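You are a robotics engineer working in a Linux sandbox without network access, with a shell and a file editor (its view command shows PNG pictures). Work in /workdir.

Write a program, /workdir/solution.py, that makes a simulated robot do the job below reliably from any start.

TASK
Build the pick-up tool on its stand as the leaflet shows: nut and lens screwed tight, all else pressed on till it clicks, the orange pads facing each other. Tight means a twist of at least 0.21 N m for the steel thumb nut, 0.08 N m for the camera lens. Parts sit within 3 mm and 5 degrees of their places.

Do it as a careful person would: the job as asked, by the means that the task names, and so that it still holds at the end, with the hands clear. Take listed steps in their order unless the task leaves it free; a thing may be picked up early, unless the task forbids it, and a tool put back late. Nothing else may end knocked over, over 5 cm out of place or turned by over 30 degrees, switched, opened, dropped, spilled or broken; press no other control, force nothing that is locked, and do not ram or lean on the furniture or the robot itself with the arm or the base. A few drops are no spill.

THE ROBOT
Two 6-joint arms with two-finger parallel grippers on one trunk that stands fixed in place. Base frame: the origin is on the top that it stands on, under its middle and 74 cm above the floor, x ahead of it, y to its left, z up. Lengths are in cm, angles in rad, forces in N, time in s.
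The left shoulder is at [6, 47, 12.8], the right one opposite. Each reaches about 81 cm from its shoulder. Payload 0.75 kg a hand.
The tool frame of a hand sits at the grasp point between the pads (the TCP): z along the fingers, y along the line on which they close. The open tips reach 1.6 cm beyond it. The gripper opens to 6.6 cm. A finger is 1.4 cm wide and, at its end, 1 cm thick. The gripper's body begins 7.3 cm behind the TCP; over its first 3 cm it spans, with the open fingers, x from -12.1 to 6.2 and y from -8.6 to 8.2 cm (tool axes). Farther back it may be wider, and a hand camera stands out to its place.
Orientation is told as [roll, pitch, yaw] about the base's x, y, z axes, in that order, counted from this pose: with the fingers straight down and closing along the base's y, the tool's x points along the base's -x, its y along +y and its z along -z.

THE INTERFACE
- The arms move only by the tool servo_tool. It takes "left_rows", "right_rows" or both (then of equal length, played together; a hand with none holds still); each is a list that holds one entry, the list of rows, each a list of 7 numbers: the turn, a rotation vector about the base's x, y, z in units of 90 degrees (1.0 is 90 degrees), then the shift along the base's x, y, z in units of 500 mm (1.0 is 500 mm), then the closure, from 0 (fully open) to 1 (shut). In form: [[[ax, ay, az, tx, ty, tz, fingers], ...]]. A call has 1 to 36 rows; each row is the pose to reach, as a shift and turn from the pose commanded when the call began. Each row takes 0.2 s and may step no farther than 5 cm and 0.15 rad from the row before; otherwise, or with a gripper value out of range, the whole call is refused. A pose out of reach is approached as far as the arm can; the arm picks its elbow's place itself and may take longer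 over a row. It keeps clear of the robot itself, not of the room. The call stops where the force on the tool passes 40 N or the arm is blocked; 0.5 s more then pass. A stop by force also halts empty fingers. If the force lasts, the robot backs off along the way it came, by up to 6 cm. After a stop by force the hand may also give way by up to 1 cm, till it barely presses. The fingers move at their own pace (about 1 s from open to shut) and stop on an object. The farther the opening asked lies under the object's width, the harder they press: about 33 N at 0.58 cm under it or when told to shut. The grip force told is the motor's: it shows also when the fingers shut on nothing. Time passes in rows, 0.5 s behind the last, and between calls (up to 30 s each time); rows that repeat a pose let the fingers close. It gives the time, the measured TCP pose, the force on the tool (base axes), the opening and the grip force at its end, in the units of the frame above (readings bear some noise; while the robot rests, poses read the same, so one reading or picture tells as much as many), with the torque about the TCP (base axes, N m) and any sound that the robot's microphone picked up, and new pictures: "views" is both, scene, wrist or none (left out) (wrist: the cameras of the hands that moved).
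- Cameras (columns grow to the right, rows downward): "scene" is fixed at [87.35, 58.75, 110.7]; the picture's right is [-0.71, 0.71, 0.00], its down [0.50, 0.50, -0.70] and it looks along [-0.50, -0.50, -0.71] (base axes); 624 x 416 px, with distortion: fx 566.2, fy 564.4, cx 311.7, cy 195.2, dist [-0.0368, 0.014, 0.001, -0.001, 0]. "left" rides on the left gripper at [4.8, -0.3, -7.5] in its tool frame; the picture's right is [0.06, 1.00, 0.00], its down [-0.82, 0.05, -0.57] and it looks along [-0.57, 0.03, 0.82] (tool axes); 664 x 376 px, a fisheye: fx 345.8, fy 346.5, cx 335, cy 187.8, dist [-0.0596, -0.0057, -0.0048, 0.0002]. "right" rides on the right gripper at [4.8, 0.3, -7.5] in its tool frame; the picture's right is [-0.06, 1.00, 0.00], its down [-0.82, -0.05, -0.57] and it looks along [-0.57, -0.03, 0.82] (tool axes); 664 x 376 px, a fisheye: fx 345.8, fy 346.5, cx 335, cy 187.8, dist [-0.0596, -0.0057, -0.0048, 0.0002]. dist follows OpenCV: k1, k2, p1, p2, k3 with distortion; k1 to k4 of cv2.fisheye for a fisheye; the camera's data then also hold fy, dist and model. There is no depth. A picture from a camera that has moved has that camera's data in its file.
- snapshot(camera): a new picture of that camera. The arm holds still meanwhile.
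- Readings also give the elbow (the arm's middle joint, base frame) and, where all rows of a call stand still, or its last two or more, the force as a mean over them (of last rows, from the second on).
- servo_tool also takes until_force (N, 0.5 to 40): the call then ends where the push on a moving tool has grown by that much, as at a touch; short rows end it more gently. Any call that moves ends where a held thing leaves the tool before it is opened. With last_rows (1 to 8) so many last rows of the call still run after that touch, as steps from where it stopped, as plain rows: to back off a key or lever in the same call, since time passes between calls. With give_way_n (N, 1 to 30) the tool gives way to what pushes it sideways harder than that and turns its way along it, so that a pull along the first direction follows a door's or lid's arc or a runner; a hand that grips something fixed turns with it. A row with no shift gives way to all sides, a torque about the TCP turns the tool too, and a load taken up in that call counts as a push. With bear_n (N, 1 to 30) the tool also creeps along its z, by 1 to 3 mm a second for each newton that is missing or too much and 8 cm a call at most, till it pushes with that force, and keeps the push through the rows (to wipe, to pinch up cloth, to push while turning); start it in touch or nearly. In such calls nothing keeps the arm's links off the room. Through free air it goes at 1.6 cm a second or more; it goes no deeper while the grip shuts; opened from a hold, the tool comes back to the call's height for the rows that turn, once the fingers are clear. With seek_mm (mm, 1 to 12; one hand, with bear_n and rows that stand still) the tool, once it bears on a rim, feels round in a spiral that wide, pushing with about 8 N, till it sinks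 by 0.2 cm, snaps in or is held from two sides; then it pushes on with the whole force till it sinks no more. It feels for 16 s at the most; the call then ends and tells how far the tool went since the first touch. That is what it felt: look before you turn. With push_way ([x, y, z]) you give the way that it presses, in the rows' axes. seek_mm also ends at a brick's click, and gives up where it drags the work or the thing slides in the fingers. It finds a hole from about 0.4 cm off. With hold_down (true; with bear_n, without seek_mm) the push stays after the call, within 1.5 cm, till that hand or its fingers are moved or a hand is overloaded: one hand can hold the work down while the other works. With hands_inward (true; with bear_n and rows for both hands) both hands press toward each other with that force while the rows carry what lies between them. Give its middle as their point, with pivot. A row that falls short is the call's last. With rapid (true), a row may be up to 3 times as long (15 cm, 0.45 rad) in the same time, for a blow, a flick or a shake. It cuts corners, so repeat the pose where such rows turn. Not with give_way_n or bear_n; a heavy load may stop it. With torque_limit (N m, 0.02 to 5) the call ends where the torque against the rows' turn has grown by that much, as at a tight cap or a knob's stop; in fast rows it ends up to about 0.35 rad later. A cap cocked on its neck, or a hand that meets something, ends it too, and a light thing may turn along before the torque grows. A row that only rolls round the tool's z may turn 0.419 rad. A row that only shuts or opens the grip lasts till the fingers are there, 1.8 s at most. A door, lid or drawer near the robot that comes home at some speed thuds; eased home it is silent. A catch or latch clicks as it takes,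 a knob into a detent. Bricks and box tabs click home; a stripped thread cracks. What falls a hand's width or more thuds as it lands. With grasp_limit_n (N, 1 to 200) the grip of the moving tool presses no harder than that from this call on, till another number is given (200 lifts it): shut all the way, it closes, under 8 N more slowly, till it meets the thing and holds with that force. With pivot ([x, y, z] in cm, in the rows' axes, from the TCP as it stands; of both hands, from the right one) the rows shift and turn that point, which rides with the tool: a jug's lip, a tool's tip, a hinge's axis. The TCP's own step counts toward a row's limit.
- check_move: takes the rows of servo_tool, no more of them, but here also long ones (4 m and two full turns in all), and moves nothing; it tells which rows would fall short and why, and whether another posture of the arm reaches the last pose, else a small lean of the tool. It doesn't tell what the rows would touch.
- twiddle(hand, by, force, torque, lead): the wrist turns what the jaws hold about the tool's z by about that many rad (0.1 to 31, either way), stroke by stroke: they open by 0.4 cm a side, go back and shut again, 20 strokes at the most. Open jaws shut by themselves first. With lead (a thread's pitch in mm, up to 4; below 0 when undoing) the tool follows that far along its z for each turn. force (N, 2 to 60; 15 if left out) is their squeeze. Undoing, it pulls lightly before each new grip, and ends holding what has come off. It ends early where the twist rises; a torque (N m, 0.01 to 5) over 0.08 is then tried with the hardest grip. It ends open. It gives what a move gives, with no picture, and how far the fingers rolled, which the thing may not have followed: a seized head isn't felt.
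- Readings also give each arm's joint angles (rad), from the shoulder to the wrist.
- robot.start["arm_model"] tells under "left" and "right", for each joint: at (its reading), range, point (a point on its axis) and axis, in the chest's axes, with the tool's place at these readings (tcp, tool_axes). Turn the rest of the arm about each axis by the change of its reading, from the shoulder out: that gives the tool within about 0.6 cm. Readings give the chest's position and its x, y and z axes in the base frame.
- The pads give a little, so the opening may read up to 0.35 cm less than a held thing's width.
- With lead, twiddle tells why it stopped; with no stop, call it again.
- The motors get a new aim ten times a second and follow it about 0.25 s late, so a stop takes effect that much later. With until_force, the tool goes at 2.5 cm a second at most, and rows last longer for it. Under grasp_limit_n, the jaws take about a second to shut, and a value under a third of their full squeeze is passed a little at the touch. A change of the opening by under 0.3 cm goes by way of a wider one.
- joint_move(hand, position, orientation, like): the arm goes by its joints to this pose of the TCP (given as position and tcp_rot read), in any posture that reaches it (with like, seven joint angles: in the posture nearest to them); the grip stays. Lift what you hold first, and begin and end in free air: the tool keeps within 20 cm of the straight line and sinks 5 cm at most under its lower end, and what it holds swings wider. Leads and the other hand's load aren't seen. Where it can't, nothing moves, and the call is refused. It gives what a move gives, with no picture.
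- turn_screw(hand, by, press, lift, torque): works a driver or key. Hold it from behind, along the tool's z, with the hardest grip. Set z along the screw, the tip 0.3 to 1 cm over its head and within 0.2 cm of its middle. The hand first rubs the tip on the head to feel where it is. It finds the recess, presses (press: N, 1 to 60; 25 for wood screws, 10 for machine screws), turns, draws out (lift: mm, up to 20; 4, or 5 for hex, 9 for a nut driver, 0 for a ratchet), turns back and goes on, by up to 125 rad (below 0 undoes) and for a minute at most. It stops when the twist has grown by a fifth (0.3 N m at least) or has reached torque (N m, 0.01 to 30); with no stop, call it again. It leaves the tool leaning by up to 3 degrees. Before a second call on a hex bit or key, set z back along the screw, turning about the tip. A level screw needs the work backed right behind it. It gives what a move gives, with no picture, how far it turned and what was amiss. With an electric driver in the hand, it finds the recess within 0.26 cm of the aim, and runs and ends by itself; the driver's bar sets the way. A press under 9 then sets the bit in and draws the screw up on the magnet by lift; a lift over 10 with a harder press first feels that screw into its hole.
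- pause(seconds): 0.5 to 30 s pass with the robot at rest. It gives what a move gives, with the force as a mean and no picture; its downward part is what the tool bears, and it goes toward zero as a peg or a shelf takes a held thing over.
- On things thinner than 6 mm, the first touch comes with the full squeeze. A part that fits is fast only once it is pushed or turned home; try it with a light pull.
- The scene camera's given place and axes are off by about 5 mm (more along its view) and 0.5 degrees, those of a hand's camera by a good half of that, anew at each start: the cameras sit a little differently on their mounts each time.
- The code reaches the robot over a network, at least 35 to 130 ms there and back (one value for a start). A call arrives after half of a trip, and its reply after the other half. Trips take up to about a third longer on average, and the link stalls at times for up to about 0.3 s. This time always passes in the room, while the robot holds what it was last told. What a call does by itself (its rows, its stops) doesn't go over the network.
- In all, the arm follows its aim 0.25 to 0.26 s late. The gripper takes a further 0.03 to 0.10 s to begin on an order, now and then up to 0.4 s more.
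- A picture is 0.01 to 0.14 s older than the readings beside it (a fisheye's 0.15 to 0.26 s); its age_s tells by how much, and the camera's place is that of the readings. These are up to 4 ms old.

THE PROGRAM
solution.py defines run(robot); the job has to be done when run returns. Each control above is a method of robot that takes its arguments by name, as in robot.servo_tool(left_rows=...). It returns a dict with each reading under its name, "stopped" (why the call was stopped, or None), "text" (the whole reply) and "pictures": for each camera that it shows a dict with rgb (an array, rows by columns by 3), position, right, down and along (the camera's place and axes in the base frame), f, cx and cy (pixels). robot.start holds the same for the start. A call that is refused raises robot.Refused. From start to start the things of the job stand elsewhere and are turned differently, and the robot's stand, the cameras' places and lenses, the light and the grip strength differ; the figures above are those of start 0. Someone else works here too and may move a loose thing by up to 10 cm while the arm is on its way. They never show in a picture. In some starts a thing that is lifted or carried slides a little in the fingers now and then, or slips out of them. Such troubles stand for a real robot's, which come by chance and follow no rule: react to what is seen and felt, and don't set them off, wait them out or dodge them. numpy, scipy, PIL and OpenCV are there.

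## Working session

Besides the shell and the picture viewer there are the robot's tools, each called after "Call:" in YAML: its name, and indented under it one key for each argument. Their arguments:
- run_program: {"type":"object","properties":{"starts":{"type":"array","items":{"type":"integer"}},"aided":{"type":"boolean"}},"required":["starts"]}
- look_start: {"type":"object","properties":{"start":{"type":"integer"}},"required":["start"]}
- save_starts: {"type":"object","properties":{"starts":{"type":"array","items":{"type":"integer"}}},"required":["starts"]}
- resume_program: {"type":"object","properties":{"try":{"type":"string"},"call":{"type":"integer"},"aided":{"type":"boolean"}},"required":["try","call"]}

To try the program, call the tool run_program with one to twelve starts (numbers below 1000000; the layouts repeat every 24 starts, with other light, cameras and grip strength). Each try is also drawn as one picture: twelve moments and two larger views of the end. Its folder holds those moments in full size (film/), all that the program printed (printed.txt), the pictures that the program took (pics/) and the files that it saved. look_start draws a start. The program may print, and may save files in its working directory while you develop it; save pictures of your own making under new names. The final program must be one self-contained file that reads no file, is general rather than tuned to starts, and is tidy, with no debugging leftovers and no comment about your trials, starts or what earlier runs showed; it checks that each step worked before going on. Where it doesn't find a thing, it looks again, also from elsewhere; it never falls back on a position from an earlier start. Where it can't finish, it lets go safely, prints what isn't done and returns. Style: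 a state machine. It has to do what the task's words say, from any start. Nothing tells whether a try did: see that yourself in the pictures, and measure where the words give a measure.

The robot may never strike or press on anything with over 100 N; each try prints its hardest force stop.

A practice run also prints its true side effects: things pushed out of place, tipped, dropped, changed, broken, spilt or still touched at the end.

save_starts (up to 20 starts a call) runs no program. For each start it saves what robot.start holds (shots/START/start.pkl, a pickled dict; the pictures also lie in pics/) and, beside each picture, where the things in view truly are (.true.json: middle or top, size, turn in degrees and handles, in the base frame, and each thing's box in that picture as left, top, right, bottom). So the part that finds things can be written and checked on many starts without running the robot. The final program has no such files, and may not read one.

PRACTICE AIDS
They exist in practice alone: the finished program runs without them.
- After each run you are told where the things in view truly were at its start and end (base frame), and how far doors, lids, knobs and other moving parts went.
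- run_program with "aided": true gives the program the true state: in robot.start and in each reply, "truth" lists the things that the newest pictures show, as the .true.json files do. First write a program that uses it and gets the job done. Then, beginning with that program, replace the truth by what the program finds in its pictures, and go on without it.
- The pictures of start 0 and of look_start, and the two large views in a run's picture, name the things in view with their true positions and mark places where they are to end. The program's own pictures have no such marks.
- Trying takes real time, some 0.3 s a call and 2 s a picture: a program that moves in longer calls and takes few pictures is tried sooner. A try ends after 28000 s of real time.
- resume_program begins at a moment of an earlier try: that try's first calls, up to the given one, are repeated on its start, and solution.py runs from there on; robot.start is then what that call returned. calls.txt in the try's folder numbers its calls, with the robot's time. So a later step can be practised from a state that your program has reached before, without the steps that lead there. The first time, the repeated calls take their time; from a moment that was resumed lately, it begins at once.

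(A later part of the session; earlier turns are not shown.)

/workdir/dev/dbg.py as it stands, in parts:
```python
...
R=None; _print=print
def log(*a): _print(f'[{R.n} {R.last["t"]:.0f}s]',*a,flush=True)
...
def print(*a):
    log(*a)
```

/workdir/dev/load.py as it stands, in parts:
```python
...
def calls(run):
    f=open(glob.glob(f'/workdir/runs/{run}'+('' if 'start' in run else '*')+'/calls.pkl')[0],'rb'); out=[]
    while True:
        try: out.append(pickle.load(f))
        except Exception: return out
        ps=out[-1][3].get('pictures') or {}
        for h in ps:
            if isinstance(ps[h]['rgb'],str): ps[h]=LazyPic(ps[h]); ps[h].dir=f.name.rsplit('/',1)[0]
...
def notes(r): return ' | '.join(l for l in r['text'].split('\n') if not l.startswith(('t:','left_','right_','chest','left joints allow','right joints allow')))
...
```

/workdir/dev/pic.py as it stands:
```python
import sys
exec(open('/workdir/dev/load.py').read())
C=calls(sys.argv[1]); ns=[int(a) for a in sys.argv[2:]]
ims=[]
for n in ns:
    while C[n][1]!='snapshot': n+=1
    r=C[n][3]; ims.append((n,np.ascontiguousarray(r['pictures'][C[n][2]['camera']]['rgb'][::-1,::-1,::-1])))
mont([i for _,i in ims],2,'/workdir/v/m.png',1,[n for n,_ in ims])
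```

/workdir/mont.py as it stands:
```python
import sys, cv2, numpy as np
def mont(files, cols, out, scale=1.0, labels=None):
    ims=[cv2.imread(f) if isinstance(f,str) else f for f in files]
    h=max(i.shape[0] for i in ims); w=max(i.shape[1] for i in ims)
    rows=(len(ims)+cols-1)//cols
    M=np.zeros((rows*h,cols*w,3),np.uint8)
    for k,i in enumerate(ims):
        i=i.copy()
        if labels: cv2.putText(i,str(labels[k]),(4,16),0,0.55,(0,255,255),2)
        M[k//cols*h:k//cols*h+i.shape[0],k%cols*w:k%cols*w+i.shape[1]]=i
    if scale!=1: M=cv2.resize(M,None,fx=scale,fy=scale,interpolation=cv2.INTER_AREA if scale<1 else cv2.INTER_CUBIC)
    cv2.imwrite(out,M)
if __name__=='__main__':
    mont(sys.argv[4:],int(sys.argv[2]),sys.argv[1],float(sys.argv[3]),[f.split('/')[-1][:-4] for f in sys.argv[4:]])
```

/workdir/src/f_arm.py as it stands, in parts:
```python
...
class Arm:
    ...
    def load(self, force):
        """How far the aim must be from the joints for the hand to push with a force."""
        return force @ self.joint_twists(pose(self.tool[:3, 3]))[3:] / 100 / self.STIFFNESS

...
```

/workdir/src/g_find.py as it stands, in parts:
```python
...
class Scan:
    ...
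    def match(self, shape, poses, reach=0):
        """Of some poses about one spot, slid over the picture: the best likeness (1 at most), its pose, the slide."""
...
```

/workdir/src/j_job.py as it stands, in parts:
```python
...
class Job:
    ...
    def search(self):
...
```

```bash
cd /workdir; cat > dev/w5.py <<'E'
exec(open('/workdir/dev/load.py').read())
from collections import Counter
C=calls('047_start90')
for n,name,kw,r in C[812:844]:
    print(n,name,round(r.get('t',0),1),r.get('heard'),r.get('right_position'),r.get('right_gripper_width'),r.get('right_grasp_force'),notes(r)[:90], [(t['centre'],t['foot_top_z'],t['tilt']) for t in r.get('truth') or [] if 'cup' in t['name'] ] if name=='snapshot' else '')
K=Counter()
for run in sorted(d.split('/')[-1] for d in glob.glob('runs/04[57]_start*')):
    for n,name,kw,r in calls(run):
        if r.get('heard') or 'heard' in r['text']: K[name,r.get('heard')]+=1
print(K)
E
python3 dev/w5.py; grep -h -A6 "sink True  " runs/04[57]_start*/log.txt | grep -E "CHECK (cup|finger|diff|ring)" | cut -c1-150; grep -h -B8 -E "CHECK (cup|finger|diffuser|ring light) SEARCH" runs/04[57]_start*/log.txt | grep -c SNAP
```

```text
812 snapshot 0 None None None None taken [([16.1, -10.7, 11.5], [10.5, 12.4], 0), ([16.1, -13.9, 13.4], [12.4, 14.5], 3)]
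813 servo_tool 920.7 None [16.58, -14.3, 14.02] 1.68 6.4  
814 servo_tool 921.7 None [16.53, -14.37, 13.77] 1.68 6.0  
815 servo_tool 922.7 None [16.58, -14.29, 13.65] 1.68 5.6  
816 servo_tool 923.7 None [16.56, -14.33, 13.43] 1.68 5.9  
817 servo_tool 924.7 None [16.55, -14.37, 13.16] 1.68 6.1  
818 servo_tool 925.7 None [16.58, -14.29, 13.0] 1.68 6.1  
819 servo_tool 926.7 None [16.55, -14.36, 12.82] 1.68 5.7  
820 servo_tool 928.2 None [16.56, -14.35, 12.53] 1.68 3.9  
821 servo_tool 929.2 None [16.54, -14.3, 12.27] 1.68 3.5  
822 snapshot 0 None None None None taken [([16.1, -10.7, 11.5], [10.5, 12.4], 0), ([16.0, -13.9, 11.5], [10.5, 12.6], 4)]
823 servo_tool 930.8 None [16.51, -14.31, 12.21] 2.78 0.1  
824 servo_tool 932.8 None [16.46, -14.41, 15.16] 2.78 0.0  
825 snapshot 0 None None None None taken [([16.1, -10.7, 11.5], [10.5, 12.4], 0), ([16.1, -13.9, 11.5], [10.5, 12.4], 0)]
826 servo_tool 935.8 None [16.52, -14.42, 15.35] 0.0 24.8  
827 servo_tool 938.0 None [16.93, -13.82, 14.57] 0.0 25.0  
828 servo_tool 939.1 None [16.89, -13.88, 14.44] 0.0 24.3  
829 servo_tool 940.1 None [16.87, -13.97, 14.24] 0.0 25.2  
830 servo_tool 941.0 None [16.86, -13.99, 13.93] 0.0 24.8  
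831 servo_tool 942.0 None [16.9, -13.92, 13.88] 0.0 25.2  
832 servo_tool 943.0 None [16.9, -13.92, 13.88] 0.0 24.6  
833 servo_tool 944.0 None [16.91, -13.93, 13.88] 0.0 25.3  
834 servo_tool 945.0 None [16.92, -13.92, 13.88] 0.0 25.0  
835 servo_tool 946.0 None [16.91, -13.91, 13.88] 0.0 24.6  
836 servo_tool 947.2 None [16.91, -13.93, 13.88] 0.0 24.9  
837 servo_tool 948.4 None [16.91, -13.93, 13.88] 0.0 24.3  
838 servo_tool 949.6 None [16.92, -13.92, 13.88] 0.0 24.6  
839 servo_tool 950.8 None [16.93, -13.91, 13.87] 0.0 24.9  
840 servo_tool 952.2 None [16.95, -13.89, 13.87] 0.0 24.8  
841 servo_tool 953.3 None [16.94, -13.89, 13.87] 0.0 24.9  
842 servo_tool 954.5 pop [17.0, -13.92, 13.85] 0.0 24.8 heard: pop 
843 servo_tool 955.6 None [16.99, -13.91, 13.86] 0.0 24.5  
Counter({('servo_tool', 'snap'): 268, ('servo_tool', 'pop'): 69, ('servo_tool', 'snap, pop'): 3, ('servo_tool', 'thud'): 1})
[717 1012s] CHECK cup PRESS sup0.61 [-0.4 -0.2 -0.1 -0.3  0.  -0.2] true [18.9, 5.6] z10.6 yaw-157.0 tilt0
[911 1238s] CHECK ring light PRESS sup0.67 [-0.   0.3  4.   0.6  0.5  0.1] true [22.2, -5.6] z12.0 yaw60.0 tilt1
[560 819s] CHECK cup PRESS sup0.55 [ 0.3 -0.3 -0.4  0.1 -0.2 -0.2] true [15.9, -10.7] z10.6 yaw-34.0 tilt0
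[745 1036s] CHECK ring light PRESS sup0.65 [ 0.4 -0.1  4.   0.4  0.6 -0.1] true [12.7, 0.6] z12.0 yaw-115.0 tilt1
[688 1017s] CHECK cup PRESS sup0.68 [-0.7 -0.4 -0.6  0.  -0.  -0.3] true [16.1, -10.7] z10.6 yaw-33.0 tilt0
[891 1261s] CHECK ring light PRESS sup0.65 [-0.2 -0.4  3.5 -0.1 -0.5  0. ] true [12.7, 0.5] z12.0 yaw72.0 tilt0
[819 1101s] CHECK cup PRESS sup0.71 [-0.2 -0.2 -2.7 -0.2 -0.3  0.3] true [16.0, -13.8] z10.5 yaw96.0 tilt0
[909 1210s] CHECK cup PRESS sup0.58 [ 0.6  0.9  1.3 -0.1  0.7 -0.2] true [16.2, -13.7] z11.1 yaw-142.0 tilt0
[999 1317s] CHECK cup SEARCH sup0.62 [ 3.   0.4  1.1  0.6 -0.1  0.1] true [15.9, -13.8] z11.1 yaw-37.0 tilt0
[1045 1369s] CHECK cup PRESS sup0.59 [-0.1 -1.6  1.3 -0.2 -0.4 -0.1] true [16.0, -13.8] z11.1 yaw69.0 tilt0
[1133 1474s] CHECK cup PRESS sup0.56 [ 1.   0.3  0.4  0.   0.5 -0.3] true [16.3, -13.8] z11.1 yaw-170.0 tilt0
[974 1248s] CHECK ring light PRESS sup0.63 [ 0.1 -0.4  3.6  0.5 -0.3  0.5] true [12.8, 0.7] z12.0 yaw-112.0 tilt0
[741 1007s] CHECK ring light PRESS sup0.63 [-0.7 -0.   4.8  1.2 -0.5  0.2] true [12.7, 5.6] z12.0 yaw-105.0 tilt2
[646 887s] CHECK cup PRESS sup0.66 [ 0.1 -0.8  0.2 -0.   0.1 -0. ] true [16.0, -10.7] z10.6 yaw129.0 tilt0
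[810 1089s] CHECK ring light PRESS sup0.66 [-0.3 -0.7  4.1  0.5  0.5 -0.5] true [12.7, 0.5] z12.0 yaw175.0 tilt1
[759 1020s] CHECK cup PRESS sup0.57 [ 0.8  0.1 -0.6  0.3  0.   0.3] true [16.1, -3.7] z10.6 yaw0.0 tilt0
[800 1078s] CHECK cup PRESS sup0.72 [-0.6  0.6 -0.1  0.2 -0.2 -0. ] true [16.1, -0.5] z10.6 yaw137.0 tilt0
[1030 1321s] CHECK ring light PRESS sup0.33 [ 0.   0.   0.   0.  -0.   0.5] true [12.7, 10.7] z12.0 yaw-119.0 tilt0
[566 841s] CHECK cup PRESS sup0.57 [-0.6 -0.4 -0.6 -0.3 -0.1  0. ] true [18.9, 8.9] z10.6 yaw-64.0 tilt0
[608 902s] CHECK cup PRESS sup0.81 [-0.1  0.1 -0.6  0.   0.  -0.7] true [18.9, 5.6] z10.6 yaw135.0 tilt0
[741 1067s] CHECK ring light PRESS sup0.68 [-0.   0.4  4.  -0.1  0.1  0.1] true [22.3, -5.6] z12.0 yaw59.0 tilt0
[624 909s] CHECK cup PRESS sup0.62 [ 0.3  0.4 -0.1  0.3  0.1  0.2] true [16.0, -10.6] z10.6 yaw-101.0 tilt0
[786 1121s] CHECK ring light PRESS sup0.67 [-0.1 -0.6  3.9  0.2 -0.2 -0.2] true [12.7, 0.7] z12.0 yaw-60.0 tilt0
[754 1093s] CHECK cup PRESS sup0.68 [-0.9  0.  -0.2 -1.  -0.   0. ] true [14.1, 13.7] z10.6 yaw4.0 tilt0
[610 912s] CHECK cup PRESS sup0.67 [ 1.2  0.1 -0.2  0.   0.3  0. ] true [16.0, -5.6] z10.6 yaw-161.0 tilt0
[749 1078s] CHECK ring light PRESS sup0.66 [0.3 0.5 3.9 0.1 0.2 0.1] true [12.6, 5.5] z12.0 yaw1.0 tilt0
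[733 966s] CHECK cup PRESS sup0.72 [ 1.   0.8 -1.3  1.4  2.3 -0.1] true [16.1, -13.8] z10.6 yaw-151.0 tilt0
[873 1115s] CHECK ring light PRESS sup0.66 [ 0.2 -0.3  4.  -0.1 -0.5 -0.3] true [12.7, 0.5] z12.0 yaw-71.0 tilt0
[825 933s] CHECK cup PRESS sup0.72 [-0.8  0.1 -2.5 -2.4 -0.5 -0.1] true [16.1, -13.9] z10.5 yaw120.0 tilt0
[1258 1309s] CHECK cup PRESS sup0.71 [ 0.1  0.9 -0.2 -0.2  0.  -0.1] true [16.0, -0.6] z10.6 yaw135.0 tilt0
[571 892s] CHECK cup PRESS sup0.76 [ 0.2 -0.  -0.9  0.1 -0.1  0.1] true [16.1, -13.9] z10.6 yaw-120.0 tilt0
[615 957s] CHECK cup PRESS sup0.76 [ 0.7 -1.  -1.4  1.2 -2.4  0.3] true [16.1, -10.6] z10.6 yaw-162.0 tilt0
[745 1127s] CHECK ring light PRESS sup0.63 [ 0.1 -0.8  3.8  0.2 -0.3 -0.1] true [12.7, 0.5] z12.0 yaw150.0 tilt1
[608 893s] CHECK cup PRESS sup0.74 [ 0.   1.1 -1.4 -0.2  2.8  0.1] true [16.1, -5.6] z10.6 yaw-89.0 tilt0
[762 1060s] CHECK finger PRESS sup0.48 [-2.   0.6 -1.  -1.2  0.4  0.4] true [11.0, -5.8] z9.1 yaw-90.0 tilt0
[985 1340s] CHECK ring light PRESS sup0.74 [ 0.1  0.1  3.8 -0.2  0.1 -0.2] true [12.7, 5.5] z12.0 yaw120.0 tilt1
[635 901s] CHECK cup PRESS sup0.63 [ 0.5  0.4 -0.   0.1  0.2 -0.2] true [16.0, -10.5] z10.6 yaw-142.0 tilt0
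[678 958s] CHECK cup PRESS sup0.67 [-0.9 -0.4 -0.2 -0.6 -0.4  0. ] true [16.1, -13.7] z10.6 yaw-148.0 tilt0
[805 1111s] CHECK ring light PRESS sup0.66 [ 0.5 -0.2  4.2  0.3  0.7  0.3] true [12.7, 0.7] z12.0 yaw140.0 tilt1
[775 1022s] CHECK finger PRESS sup0.74 [-0.1 -0.2 -0.2 -0.2 -0.1  0.4] true [10.9, -10.8] z9.2 yaw-90.0 tilt0
[827 1089s] CHECK ring light PRESS sup0.65 [-0.7 -0.2  4.1 -0.1 -0.5  0. ] true [12.8, 0.5] z12.1 yaw107.0 tilt0
101
```

```bash
cd /workdir; f=$(grep -l "^\[819 1101s\] CHECK cup" runs/045*/log.txt); echo $f; grep -v " see " $f | awk -F'[][ ]' '$2>=795 && $2<=915' | cut -c1-220; echo; grep -v -E " see | merit " runs/047_start90/log.txt | awk -F'[][ ]' '$2>=885 && $2<=1170' | cut -c1-200
```

```text
runs/045_start76/log.txt
[795 1072s]  merit cup 1.23
[815 1097s]  sink True  23.4/35 20.8/23 16.9/16 14.9/12 14.8/9 11.9/14 9.8/4 7.4/10 6.4/5 3.9/7 2.3/3 0.6/5 xy [-0.3 -0.4]
[816 1097s]  inserted False [ 0.1 -0.5 -2.  -0.4 -0.9  0.3] grip 5.2
[817 1099s]   ! snap 
[819 1101s] CHECK cup PRESS sup0.71 [-0.2 -0.2 -2.7 -0.2 -0.3  0.3] true [16.0, -13.8] z10.5 yaw96.0 tilt0
[829 1114s]  sink False  12.1/40 10.2/26 8.6/15 8.2/14 8.1/13 8.0/14 8.0/11 8.0/11 8.1/10 xy [1.  0.2]
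[835 1121s]   ! pop 
[837 1123s]  press 21  12.1/10 12.1/11 11.9/10 11.9/10 11.9/9 11.8/8 11.4/5 11.4/4 11.7/7 xy [0.4 0.6]
[840 1126s] CHECK cup PRESS sup0.65 [-0.3 -0.5 -2.  -0.1  0.6  0.3] true [16.0, -13.8] z10.6 yaw98.0 tilt0
[852 1144s]  sink False  12.1/15 9.9/7 8.3/3 8.2/4 7.3/4 7.2/6 7.2/7 7.2/7 7.2/7 7.1/6 7.1/6 xy [0.2 0.5]
[860 1154s]  press 21  11.1/6 11.1/6 11.0/6 11.0/6 10.9/6 10.9/5 10.8/4 10.8/4 11.1/6 xy [0.3 0.5]
[863 1156s] Trouble: the cup does not sit in its place.
[863 1156s] CHECK cup SEARCH sup0.74 [-0.5 -0.6 -2.3  0.5  0.7  0.3] true [16.0, -13.8] z10.5 yaw98.0 tilt0
[879 1156s] == state862 real 1928s cup [ 16. -14.] r c11.5 w1.82 60/0>180/-0 (16s)
[882 1171s]  merit cup 1.28
[885 1177s]  merit cup 1.25
[905 1206s]  sink True  18.0/9 15.8/12 13.3/1 10.2/9 9.9/7 7.3/6 6.3/6 5.2/16 5.0/17 3.3/12 1.9/17 -1.4/12 xy [0.1 1.1]
[906 1206s]  inserted False [ 0.9  0.4  3.1 -0.9  1.8 -0.2] grip 2.5
[909 1210s] CHECK cup PRESS sup0.58 [ 0.6  0.9  1.3 -0.1  0.7 -0.2] true [16.2, -13.7] z11.1 yaw-142.0 tilt0

[885 1021s]  reseated True
[885 1021s] == state885 real 1904s RESEAT (0s)
[887 1021s] RESEAT 6 vacuum block [ 16. -12.] r c7.0 w5.01 0/0>0/0
[895 1039s]   ! pop 
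[903 1047s]  sink False  3.5/0 3.5/0 3.0/1 2.1/1 2.1/1 2.1/2 2.0/1 2.0/1 2.0/1 xy [-0.  -0.1]
[905 1052s]  reseated False
[905 1052s] == state905 real 1959s RESEAT (0s)
[907 1052s] RESEAT 6 cup [ 16. -11.] r c1.9 w1.82 -44/0>-44/0
[920 1075s]  sink True  3.5/0 3.4/2 3.3/3 2.6/3 1.5/8 -2.5/5 xy [-0.1  0.5]
[922 1078s]  reseated False
[922 1078s] == state922 real 2002s RESEAT (0s)
[924 1078s] RESEAT 9 vacuum block [ 16. -12.] r c6.7 w5.00 1/0>1/0
[934 1096s]   ! snap 
[934 1096s]  sink True SNAP 3.5/0 3.4/0 3.1/7 xy [0.4 0.5]
[936 1101s]   ! pop 
[936 1101s]  reseated True
[936 1101s] == state936 real 2036s RESEAT (0s)
[938 1101s] RESEAT 9 vacuum block [ 16. -12.] r c6.7 w5.00 1/0>1/0
[947 1116s]   ! snap 
[947 1116s]  sink True SNAP 3.5/0 3.5/0 xy [-0. -0.]
[949 1121s]   ! pop 
[949 1121s]  reseated True
[949 1121s] == state949 real 2063s RESEAT (0s)
[951 1121s] RESEAT 9 vacuum block [ 16. -12.] r c6.6 w5.00 1/0>1/0
[961 1137s]   ! snap 
[961 1137s]  sink True SNAP 3.5/0 3.5/0 3.2/4 xy [0.  0.4]
[963 1142s]   ! pop 
[963 1142s]  reseated True
[963 1142s] == state963 real 2096s RESEAT (0s)
[965 1142s] RESEAT 9 vacuum block [ 16. -12.] r c6.5 w5.00 1/0>1/0
[981 1164s]  sink False  3.5/0 3.3/1 2.2/3 1.2/2 1.2/1 1.2/2 1.2/3 1.2/3 1.1/3 xy [-0.   0.3]
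[983 1169s]  reseated False
[983 1169s] == state983 real 2146s RESEAT (0s)
[985 1169s] RESEAT 6 gripper body [ 11. -12.] r c5.1 w5.21 0/0>0/0
[996 1186s]   ! snap 
[996 1186s]  sink True SNAP 3.5/0 3.4/0 3.3/1 1.4/4 xy [-0.1  0.4]
[998 1190s]  reseated True
[998 1190s] == state998 real 2180s RESEAT (0s)
[1000 1190s] RESEAT 6 gripper body [ 11. -12.] r c5.2 w5.21 0/0>0/0
[1008 1205s]   ! pop 
[1012 1209s]  sink True  3.5/0 3.5/1 3.0/2 1.6/4 -0.1/5 xy [-0.5  0.1]
[1014 1213s]  reseated False
[1014 1213s] == state1014 real 2215s RESEAT (0s)
[1016 1213s] RESEAT 9 cup [ 16. -11.] r c1.9 w1.82 106/0>106/0
[1027 1234s]  sink True  3.5/0 2.6/7 2.0/9 0.5/6 xy [0.2 0.6]
[1029 1237s]  reseated False
[1029 1237s] == state1029 real 2247s RESEAT (0s)
[1031 1237s] RESEAT 14 vacuum block [ 16. -12.] r c6.0 w1.82 -89/-0>-89/-0
[1039 1260s]   ! snap 
[1041 1264s]  reseated True
[1041 1264s] == state1041 real 2277s RESEAT (0s)
[1043 1264s] RESEAT 14 vacuum block [ 16. -12.] r c7.1 w5.00 1/0>1/0
[1051 1281s]   ! pop 
[1059 1289s]  sink False  3.5/0 3.5/0 3.4/1 1.7/3 1.2/4 1.2/4 1.2/4 1.2/4 1.2/4 xy [0.  0.4]
[1061 1293s]  reseated False
[1061 1293s] == state1061 real 2327s RESEAT (0s)
[1063 1293s] RESEAT 9 gripper body [ 11. -12.] r c5.2 w5.21 0/0>0/0
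[1073 1310s]   ! snap 
[1073 1310s]  sink True SNAP 3.5/0 3.4/0 3.2/5 xy [0.3 0.4]
[1075 1313s]  reseated True
[1075 1313s] == state1075 real 2358s RESEAT (0s)
[1077 1313s] RESEAT 9 gripper body [ 11. -12.] r c5.2 w5.21 0/0>0/0
[1088 1331s]  sink True  3.5/0 3.5/0 3.4/0 0.6/4 xy [-0.3 -0.2]
[1090 1335s]  reseated False
[1094 1335s] == state1090 real 2396s cup [ 16. -14.] r c5.7 w1.82 136/0>46/1 (4s)
[1120 1377s]  sink True  17.7/41 16.2/23 14.4/5 13.2/6 9.6/3 8.6/8 4.7/16 4.7/10 4.5/4 1.8/6 0.6/3 -1.0/4 xy [0.2 0.3]
[1121 1377s]  inserted None [ 0.  -0.1  2.5  1.3 -1.9 -0.1] grip 3.7
[1123 1381s]   ! thud 
[1126 1383s] Trouble: the cup does not sit in its place.
[1126 1383s] CHECK cup SEARCH sup0.22 [-0.   0.  -0.  -0.  -0.  -0.1] true [27.1, -14.9] z-0.4 yaw104.0 tilt90
[1130 1387s]  hints cup0.92(28,-16,0.7,t83)
[1138 1397s]  inspected>1.07 cup1.14(26,-15,0.8,t84)
[1156 1397s] == state1137 real 2505s cup [ 26. -15.] r c26.2 w1.81 -167/-36>-60/36 MOVE to [ 26.11 -10.19   0.14] up1.0 (12s)
[1164 1422s] Trouble: the hand did not get down to the cup.
```

```bash
cd /workdir; cat dev/t30.py | head -20; python3 dev/t30.py 047_start90 928 950; python3 dev/pic.py 047_start90 930 941 1100 1108 1121 1124
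```

```text
exec(open('/workdir/dev/load.py').read())
def show(run,lo,hi):
    for n,name,kw,r in calls(run)[lo:hi+1]:
        h='left' if 'left_rows' in kw else 'right' if 'right_rows' in kw else None
        if not h or name!='servo_tool': print(n,name); continue
        rows=np.array(kw[h+'_rows'][0]); print(n,h[0],f"t{r['t']:.1f}",len(rows),(rows[-1,3:6]*500).round(1),(rows[-1,:3]*90).round(1),round(rows[-1,6],2),{k:v for k,v in kw.items() if 'rows' not in k and k!='views'},r[h+'_position'],np.degrees(r[h+'_tcp_rot']).round(1),'F',r[h+'_wrist_force'],r[h+'_gripper_width'],r[h+'_grasp_force'],r.get('heard') or '',(r['stopped'] or '')[:50])
if __name__=='__main__': show(sys.argv[1],int(sys.argv[2]),int(sys.argv[3]))
928 r t1083.9 1 [0. 0. 0.] [0. 0. 0.] 0.06 {} [16.85, -12.48, 16.84] [-0.8 -2.6  1.8] F [2.2, 11.0, 2.1] 6.2 0.2  
929 r t1085.9 7 [ -3.1   0.6 -43.5] [-1.7  1.6  0.3] 0.06 {} [16.64, -12.51, 13.14] [-1.5 -1.3  2.2] F [-1.3, 1.8, 4.5] 6.2 0.0  
930 snapshot
931 r t1092.2 24 [ -1.7  -1.6 -56.6] [-0.3 -0.4  0.8] 0.06 {} [16.68, -12.78, 7.55] [-1.4 -1.7  2.9] F [1.6, 1.7, 4.0] 6.2 0.0  
932 r t1094.0 1 [0. 0. 0.] [0. 0. 0.] 1.0 {'grasp_limit_n': 9} [16.64, -12.63, 7.43] [-1.3 -1.8  3. ] F [-0.3, 2.8, 1.2] 4.96 9.8  
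933 r t1095.0 2 [ 0.  0. -2.] [-0.2  0.1  0. ] 1.0 {} [16.64, -12.63, 7.42] [-1.3 -1.8  3. ] F [1.7, 2.7, 4.5] 4.96 9.2  
934 r t1096.0 2 [ 0.  0. -2.] [-0.2  0.1  0. ] 1.0 {} [16.68, -12.58, 7.39] [-1.3 -1.9  2.9] F [-0.4, -2.7, 5.4] 4.96 9.5 snap 
935 r t1097.0 1 [0. 0. 0.] [0. 0. 0.] 0.06 {} [16.6, -12.82, 7.1] [-2.1 -1.5  2.9] F [-0.3, 0.6, 4.3] 6.17 0.2  
936 r t1100.6 15 [-0.5  1.2 99.2] [ 1.4 -0.7  0. ] 0.06 {} [16.53, -12.94, 15.83] [-2.5 -1.8  2.9] F [-0.2, -1.0, -6.3] 6.17 0.0 pop 
937 check_move
938 check_move
939 check_move
940 r t1103.1 5 [3.7 2.6 7. ] [ 0.9  0.5 -1.9] 0.0 {} [16.57, -12.55, 16.59] [-1.7 -1.6  2.1] F [-0.3, -0.6, -5.9] 6.57 0.1  
941 snapshot
942 r t1104.7 1 [0. 0. 0.] [0. 0. 0.] 0.06 {} [16.59, -12.53, 16.63] [-1.7 -1.6  2. ] F [-0.3, 1.8, -4.5] 6.28 0.0  
943 r t1106.7 7 [  0.   -1.4 -43.9] [-1.3  0.5  0.9] 0.06 {} [16.74, -12.38, 13.36] [-1.4 -1.5  1.9] F [-0.7, 2.3, 4.0] 6.28 0.1  
944 snapshot
945 r t1113.3 25 [ -3.1  -2.7 -58.7] [-0.3 -0.1  1.1] 0.06 {} [16.66, -12.8, 7.53] [-1.5 -1.3  2.9] F [1.0, 2.0, 3.9] 6.28 0.1  
946 r t1115.1 1 [0. 0. 0.] [0. 0. 0.] 1.0 {'grasp_limit_n': 9} [16.62, -12.62, 7.46] [-1.2 -1.5  3.2] F [1.0, 2.3, 1.6] 4.93 9.4  
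947 r t1116.1 2 [ 0.  0. -2.] [-0.2  0.1  0. ] 1.0 {} [16.62, -12.62, 7.46] [-1.2 -1.5  3.2] F [0.7, 2.6, 6.6] 4.93 9.1 snap 
948 r t1117.2 1 [0. 0. 0.] [0. 0. 0.] 0.06 {} [16.56, -12.75, 7.24] [-1.7 -1.2  3.1] F [0.6, 1.9, 2.3] 6.17 0.1  
949 r t1120.8 15 [ 0.9  0.8 97. ] [ 1.4 -0.5 -0. ] 0.06 {} [16.54, -13.0, 15.8] [-2.1 -1.3  3. ] F [-0.1, -0.2, -6.7] 6.17 0.0 pop 
950 check_move
```

View /workdir/v/m.png

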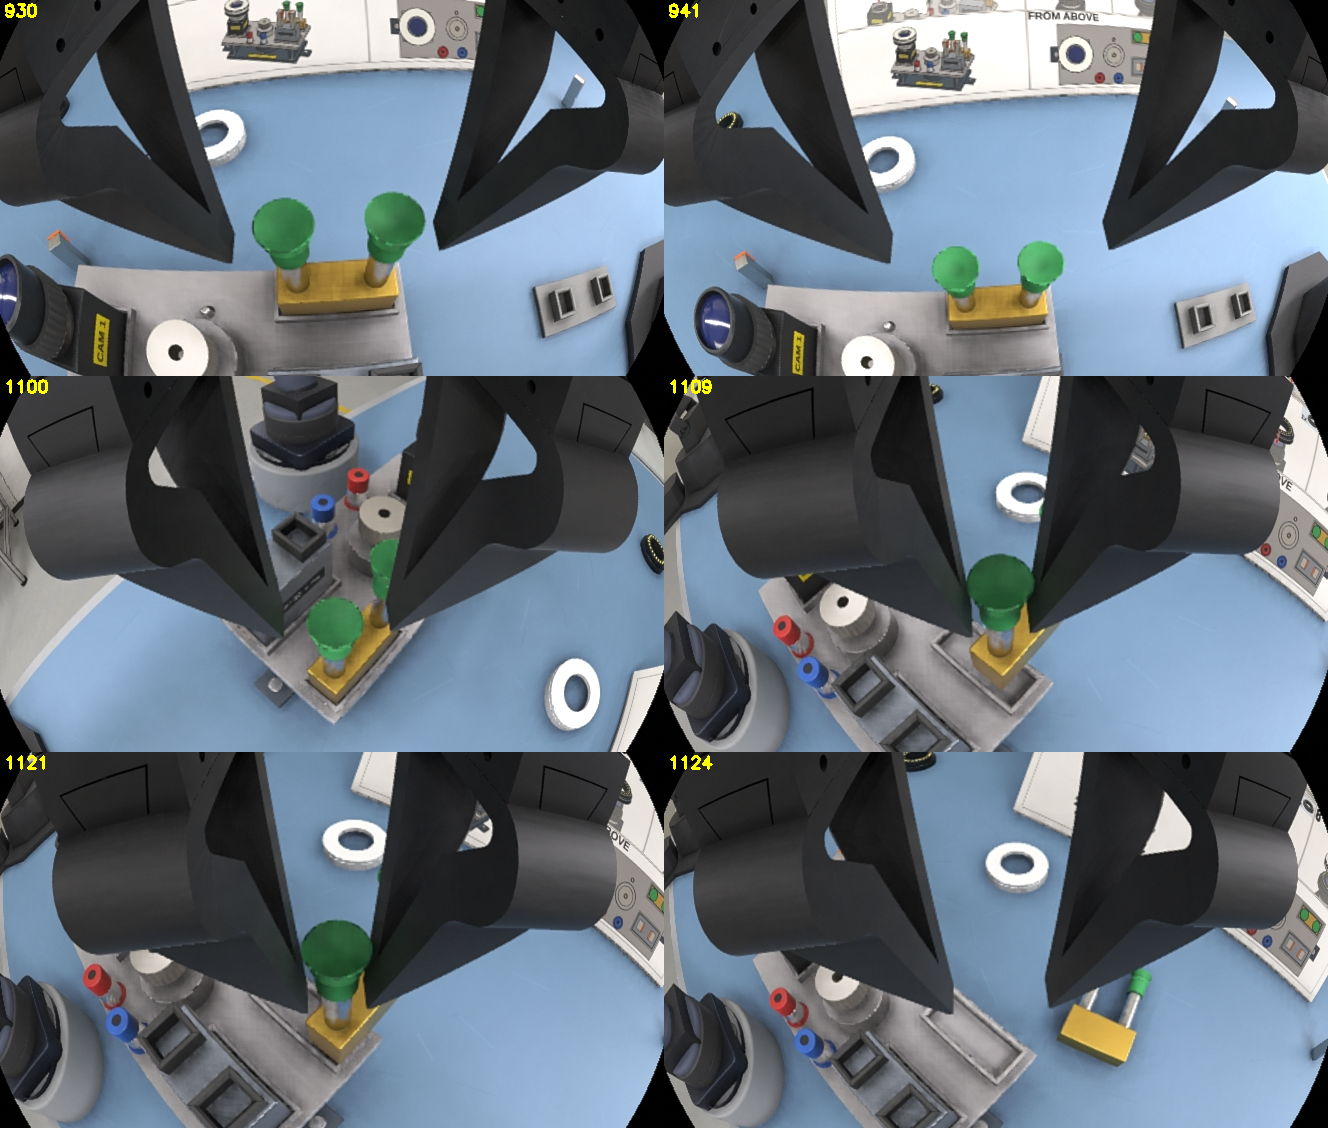

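```bash
cd /workdir; cat > dev/w6.py <<'E'
import glob,re,sys
for f in sorted(glob.glob(f'runs/{sys.argv[1]}_start*/log.txt')):
    out=[]; cur=''; prev=''
    L=open(f).read().split('\n')
    for i,l in enumerate(L):
        m=re.match(r'\[(\d+) \d+s\] +(.*)',l)
        if not m: continue
        n,t=m.groups()
        if t.startswith('== '): cur=t.split('s ',1)[1][:4] if 'RESEAT' not in t else 'R'; ph='pick'
        if t.startswith('RESEAT'): out.append(f"R({t.split()[2][:4]},{t.split()[1]},{re.search(r'w[0-9.]+ -?[0-9]+/-?[0-9]+',t)[0]})")
        if t.startswith('inserted'): ph='ins'
        if t.startswith('CHECK') and 'PRESS' in t: ph='press'
        if t.startswith(('range','stroke')): ph='screw'
        if t.startswith('!') and 'pop' in t: out.append(f"POP@{n}:{cur}-{ph}" if cur!='R' else 'pop'); 
        elif t.startswith('!') and 'snap' in t and cur=='R': out.append('snap')
    print(f[5:-8],' '.join(out)[:420])
E
python3 dev/w6.py 047; echo; grep -h -A4 -E "CHECK (cup|finger|diffuser|ring light|.* coupling) PRESS" runs/04[57]_start*/log.txt | grep -E "CHECK .* PRESS|SNAP" | awk '/PRESS/{k=$4} /SNAP/{print k,$3, ($3=="press"? NF-8 : "")}' | sort | uniq -c
```

```text
047_start129 POP@456:lens-pick POP@515:lens-screw R(came,6,w4.03 -1/-0) snap
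047_start84 POP@502:lens-screw R(came,6,w4.03 0/-0) snap
047_start85 POP@600:lens-screw POP@642:lens-screw R(came,6,w4.03 90/-0) snap
047_start86 POP@448:lens-screw POP@453:lens-screw R(came,6,w4.03 1/-0) snap POP@761:ring-press R(came,6,w4.02 -180/-48) snap POP@811:diff-pick R(came,6,w4.03 179/-48) snap
047_start87 POP@495:lens-pick R(came,6,w4.02 1/-0) snap
047_start88 POP@454:lens-screw POP@489:lens-screw R(came,6,w4.02 -90/0) snap
047_start90 POP@463:lens-pick R(came,6,w4.02 0/0) snap POP@842:cup -press R(vacu,6,w1.81 -89/-0) snap pop R(vacu,6,w5.01 0/0) pop R(cup,6,w1.82 -44/0) R(vacu,9,w5.00 1/0) snap pop R(vacu,9,w5.00 1/0) snap pop R(vacu,9,w5.00 1/0) snap pop R(vacu,9,w5.00 1/0) R(grip,6,w5.21 0/0) snap R(grip,6,w5.21 0/0) pop R(cup,9,w1.82 106/0) R(vacu,14,w1.82 -89/-0) snap R(vacu,14,w5.00 1/0) pop R(grip,9,w5.21 0/0) snap R(grip,9,w5.21 0/0) POP@1
047_start91 POP@629:lens-pick R(came,6,w4.03 -179/0) snap
047_start92 POP@434:lens-pick POP@479:lens-screw POP@486:lens-screw POP@503:lens-screw R(came,6,w4.02 -1/0) snap POP@733:ring-pick R(came,6,w4.03 180/-48) snap
047_start93 POP@435:lens-pick R(came,6,w4.03 -90/0) snap POP@993:ring-press R(came,6,w4.02 -180/-48) snap
047_start94 POP@523:lens-screw POP@570:lens-screw R(came,6,w4.02 -0/-0) snap POP@815:ring-press R(came,6,w4.03 180/-48) snap
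047_start95 POP@526:lens-pick R(came,6,w4.02 -90/-0) snap POP@839:ring-press R(came,6,w4.06 -179/-48) R(came,9,w4.05 -179/-48) R(came,14,w4.03 -178/-48) R(ring,200,w5.78 0/-0) R(came,200,w4.03 -178/-48) snap

      1 blue press 3
     18 cup sink 
      2 finger sink 
      2 ring press 4
      5 ring press 5
      1 ring press 6
      7 ring sink 
```

```bash
cd /workdir; cat src/ORDER; wc -l src/*.py
```

```text
a_base.py
b_shape.py
b_models.py
c_view.py
d_kin.py
e_belief.py
f_arm.py
g_measure.py
h_plan.py
g_find.py
i_world.py
i_plan.py
i_cell.py
j_job.py
    86 src/a_base.py
    74 src/b_models.py
   122 src/b_shape.py
   188 src/c_view.py
    33 src/d_kin.py
    78 src/e_belief.py
   255 src/f_arm.py
   240 src/g_find.py
   105 src/g_measure.py
   202 src/h_plan.py
   358 src/i_cell.py
   185 src/i_plan.py
   156 src/i_world.py
   252 src/j_job.py
  2334 total
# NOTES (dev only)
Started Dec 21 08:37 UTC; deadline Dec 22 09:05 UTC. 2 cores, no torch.
```

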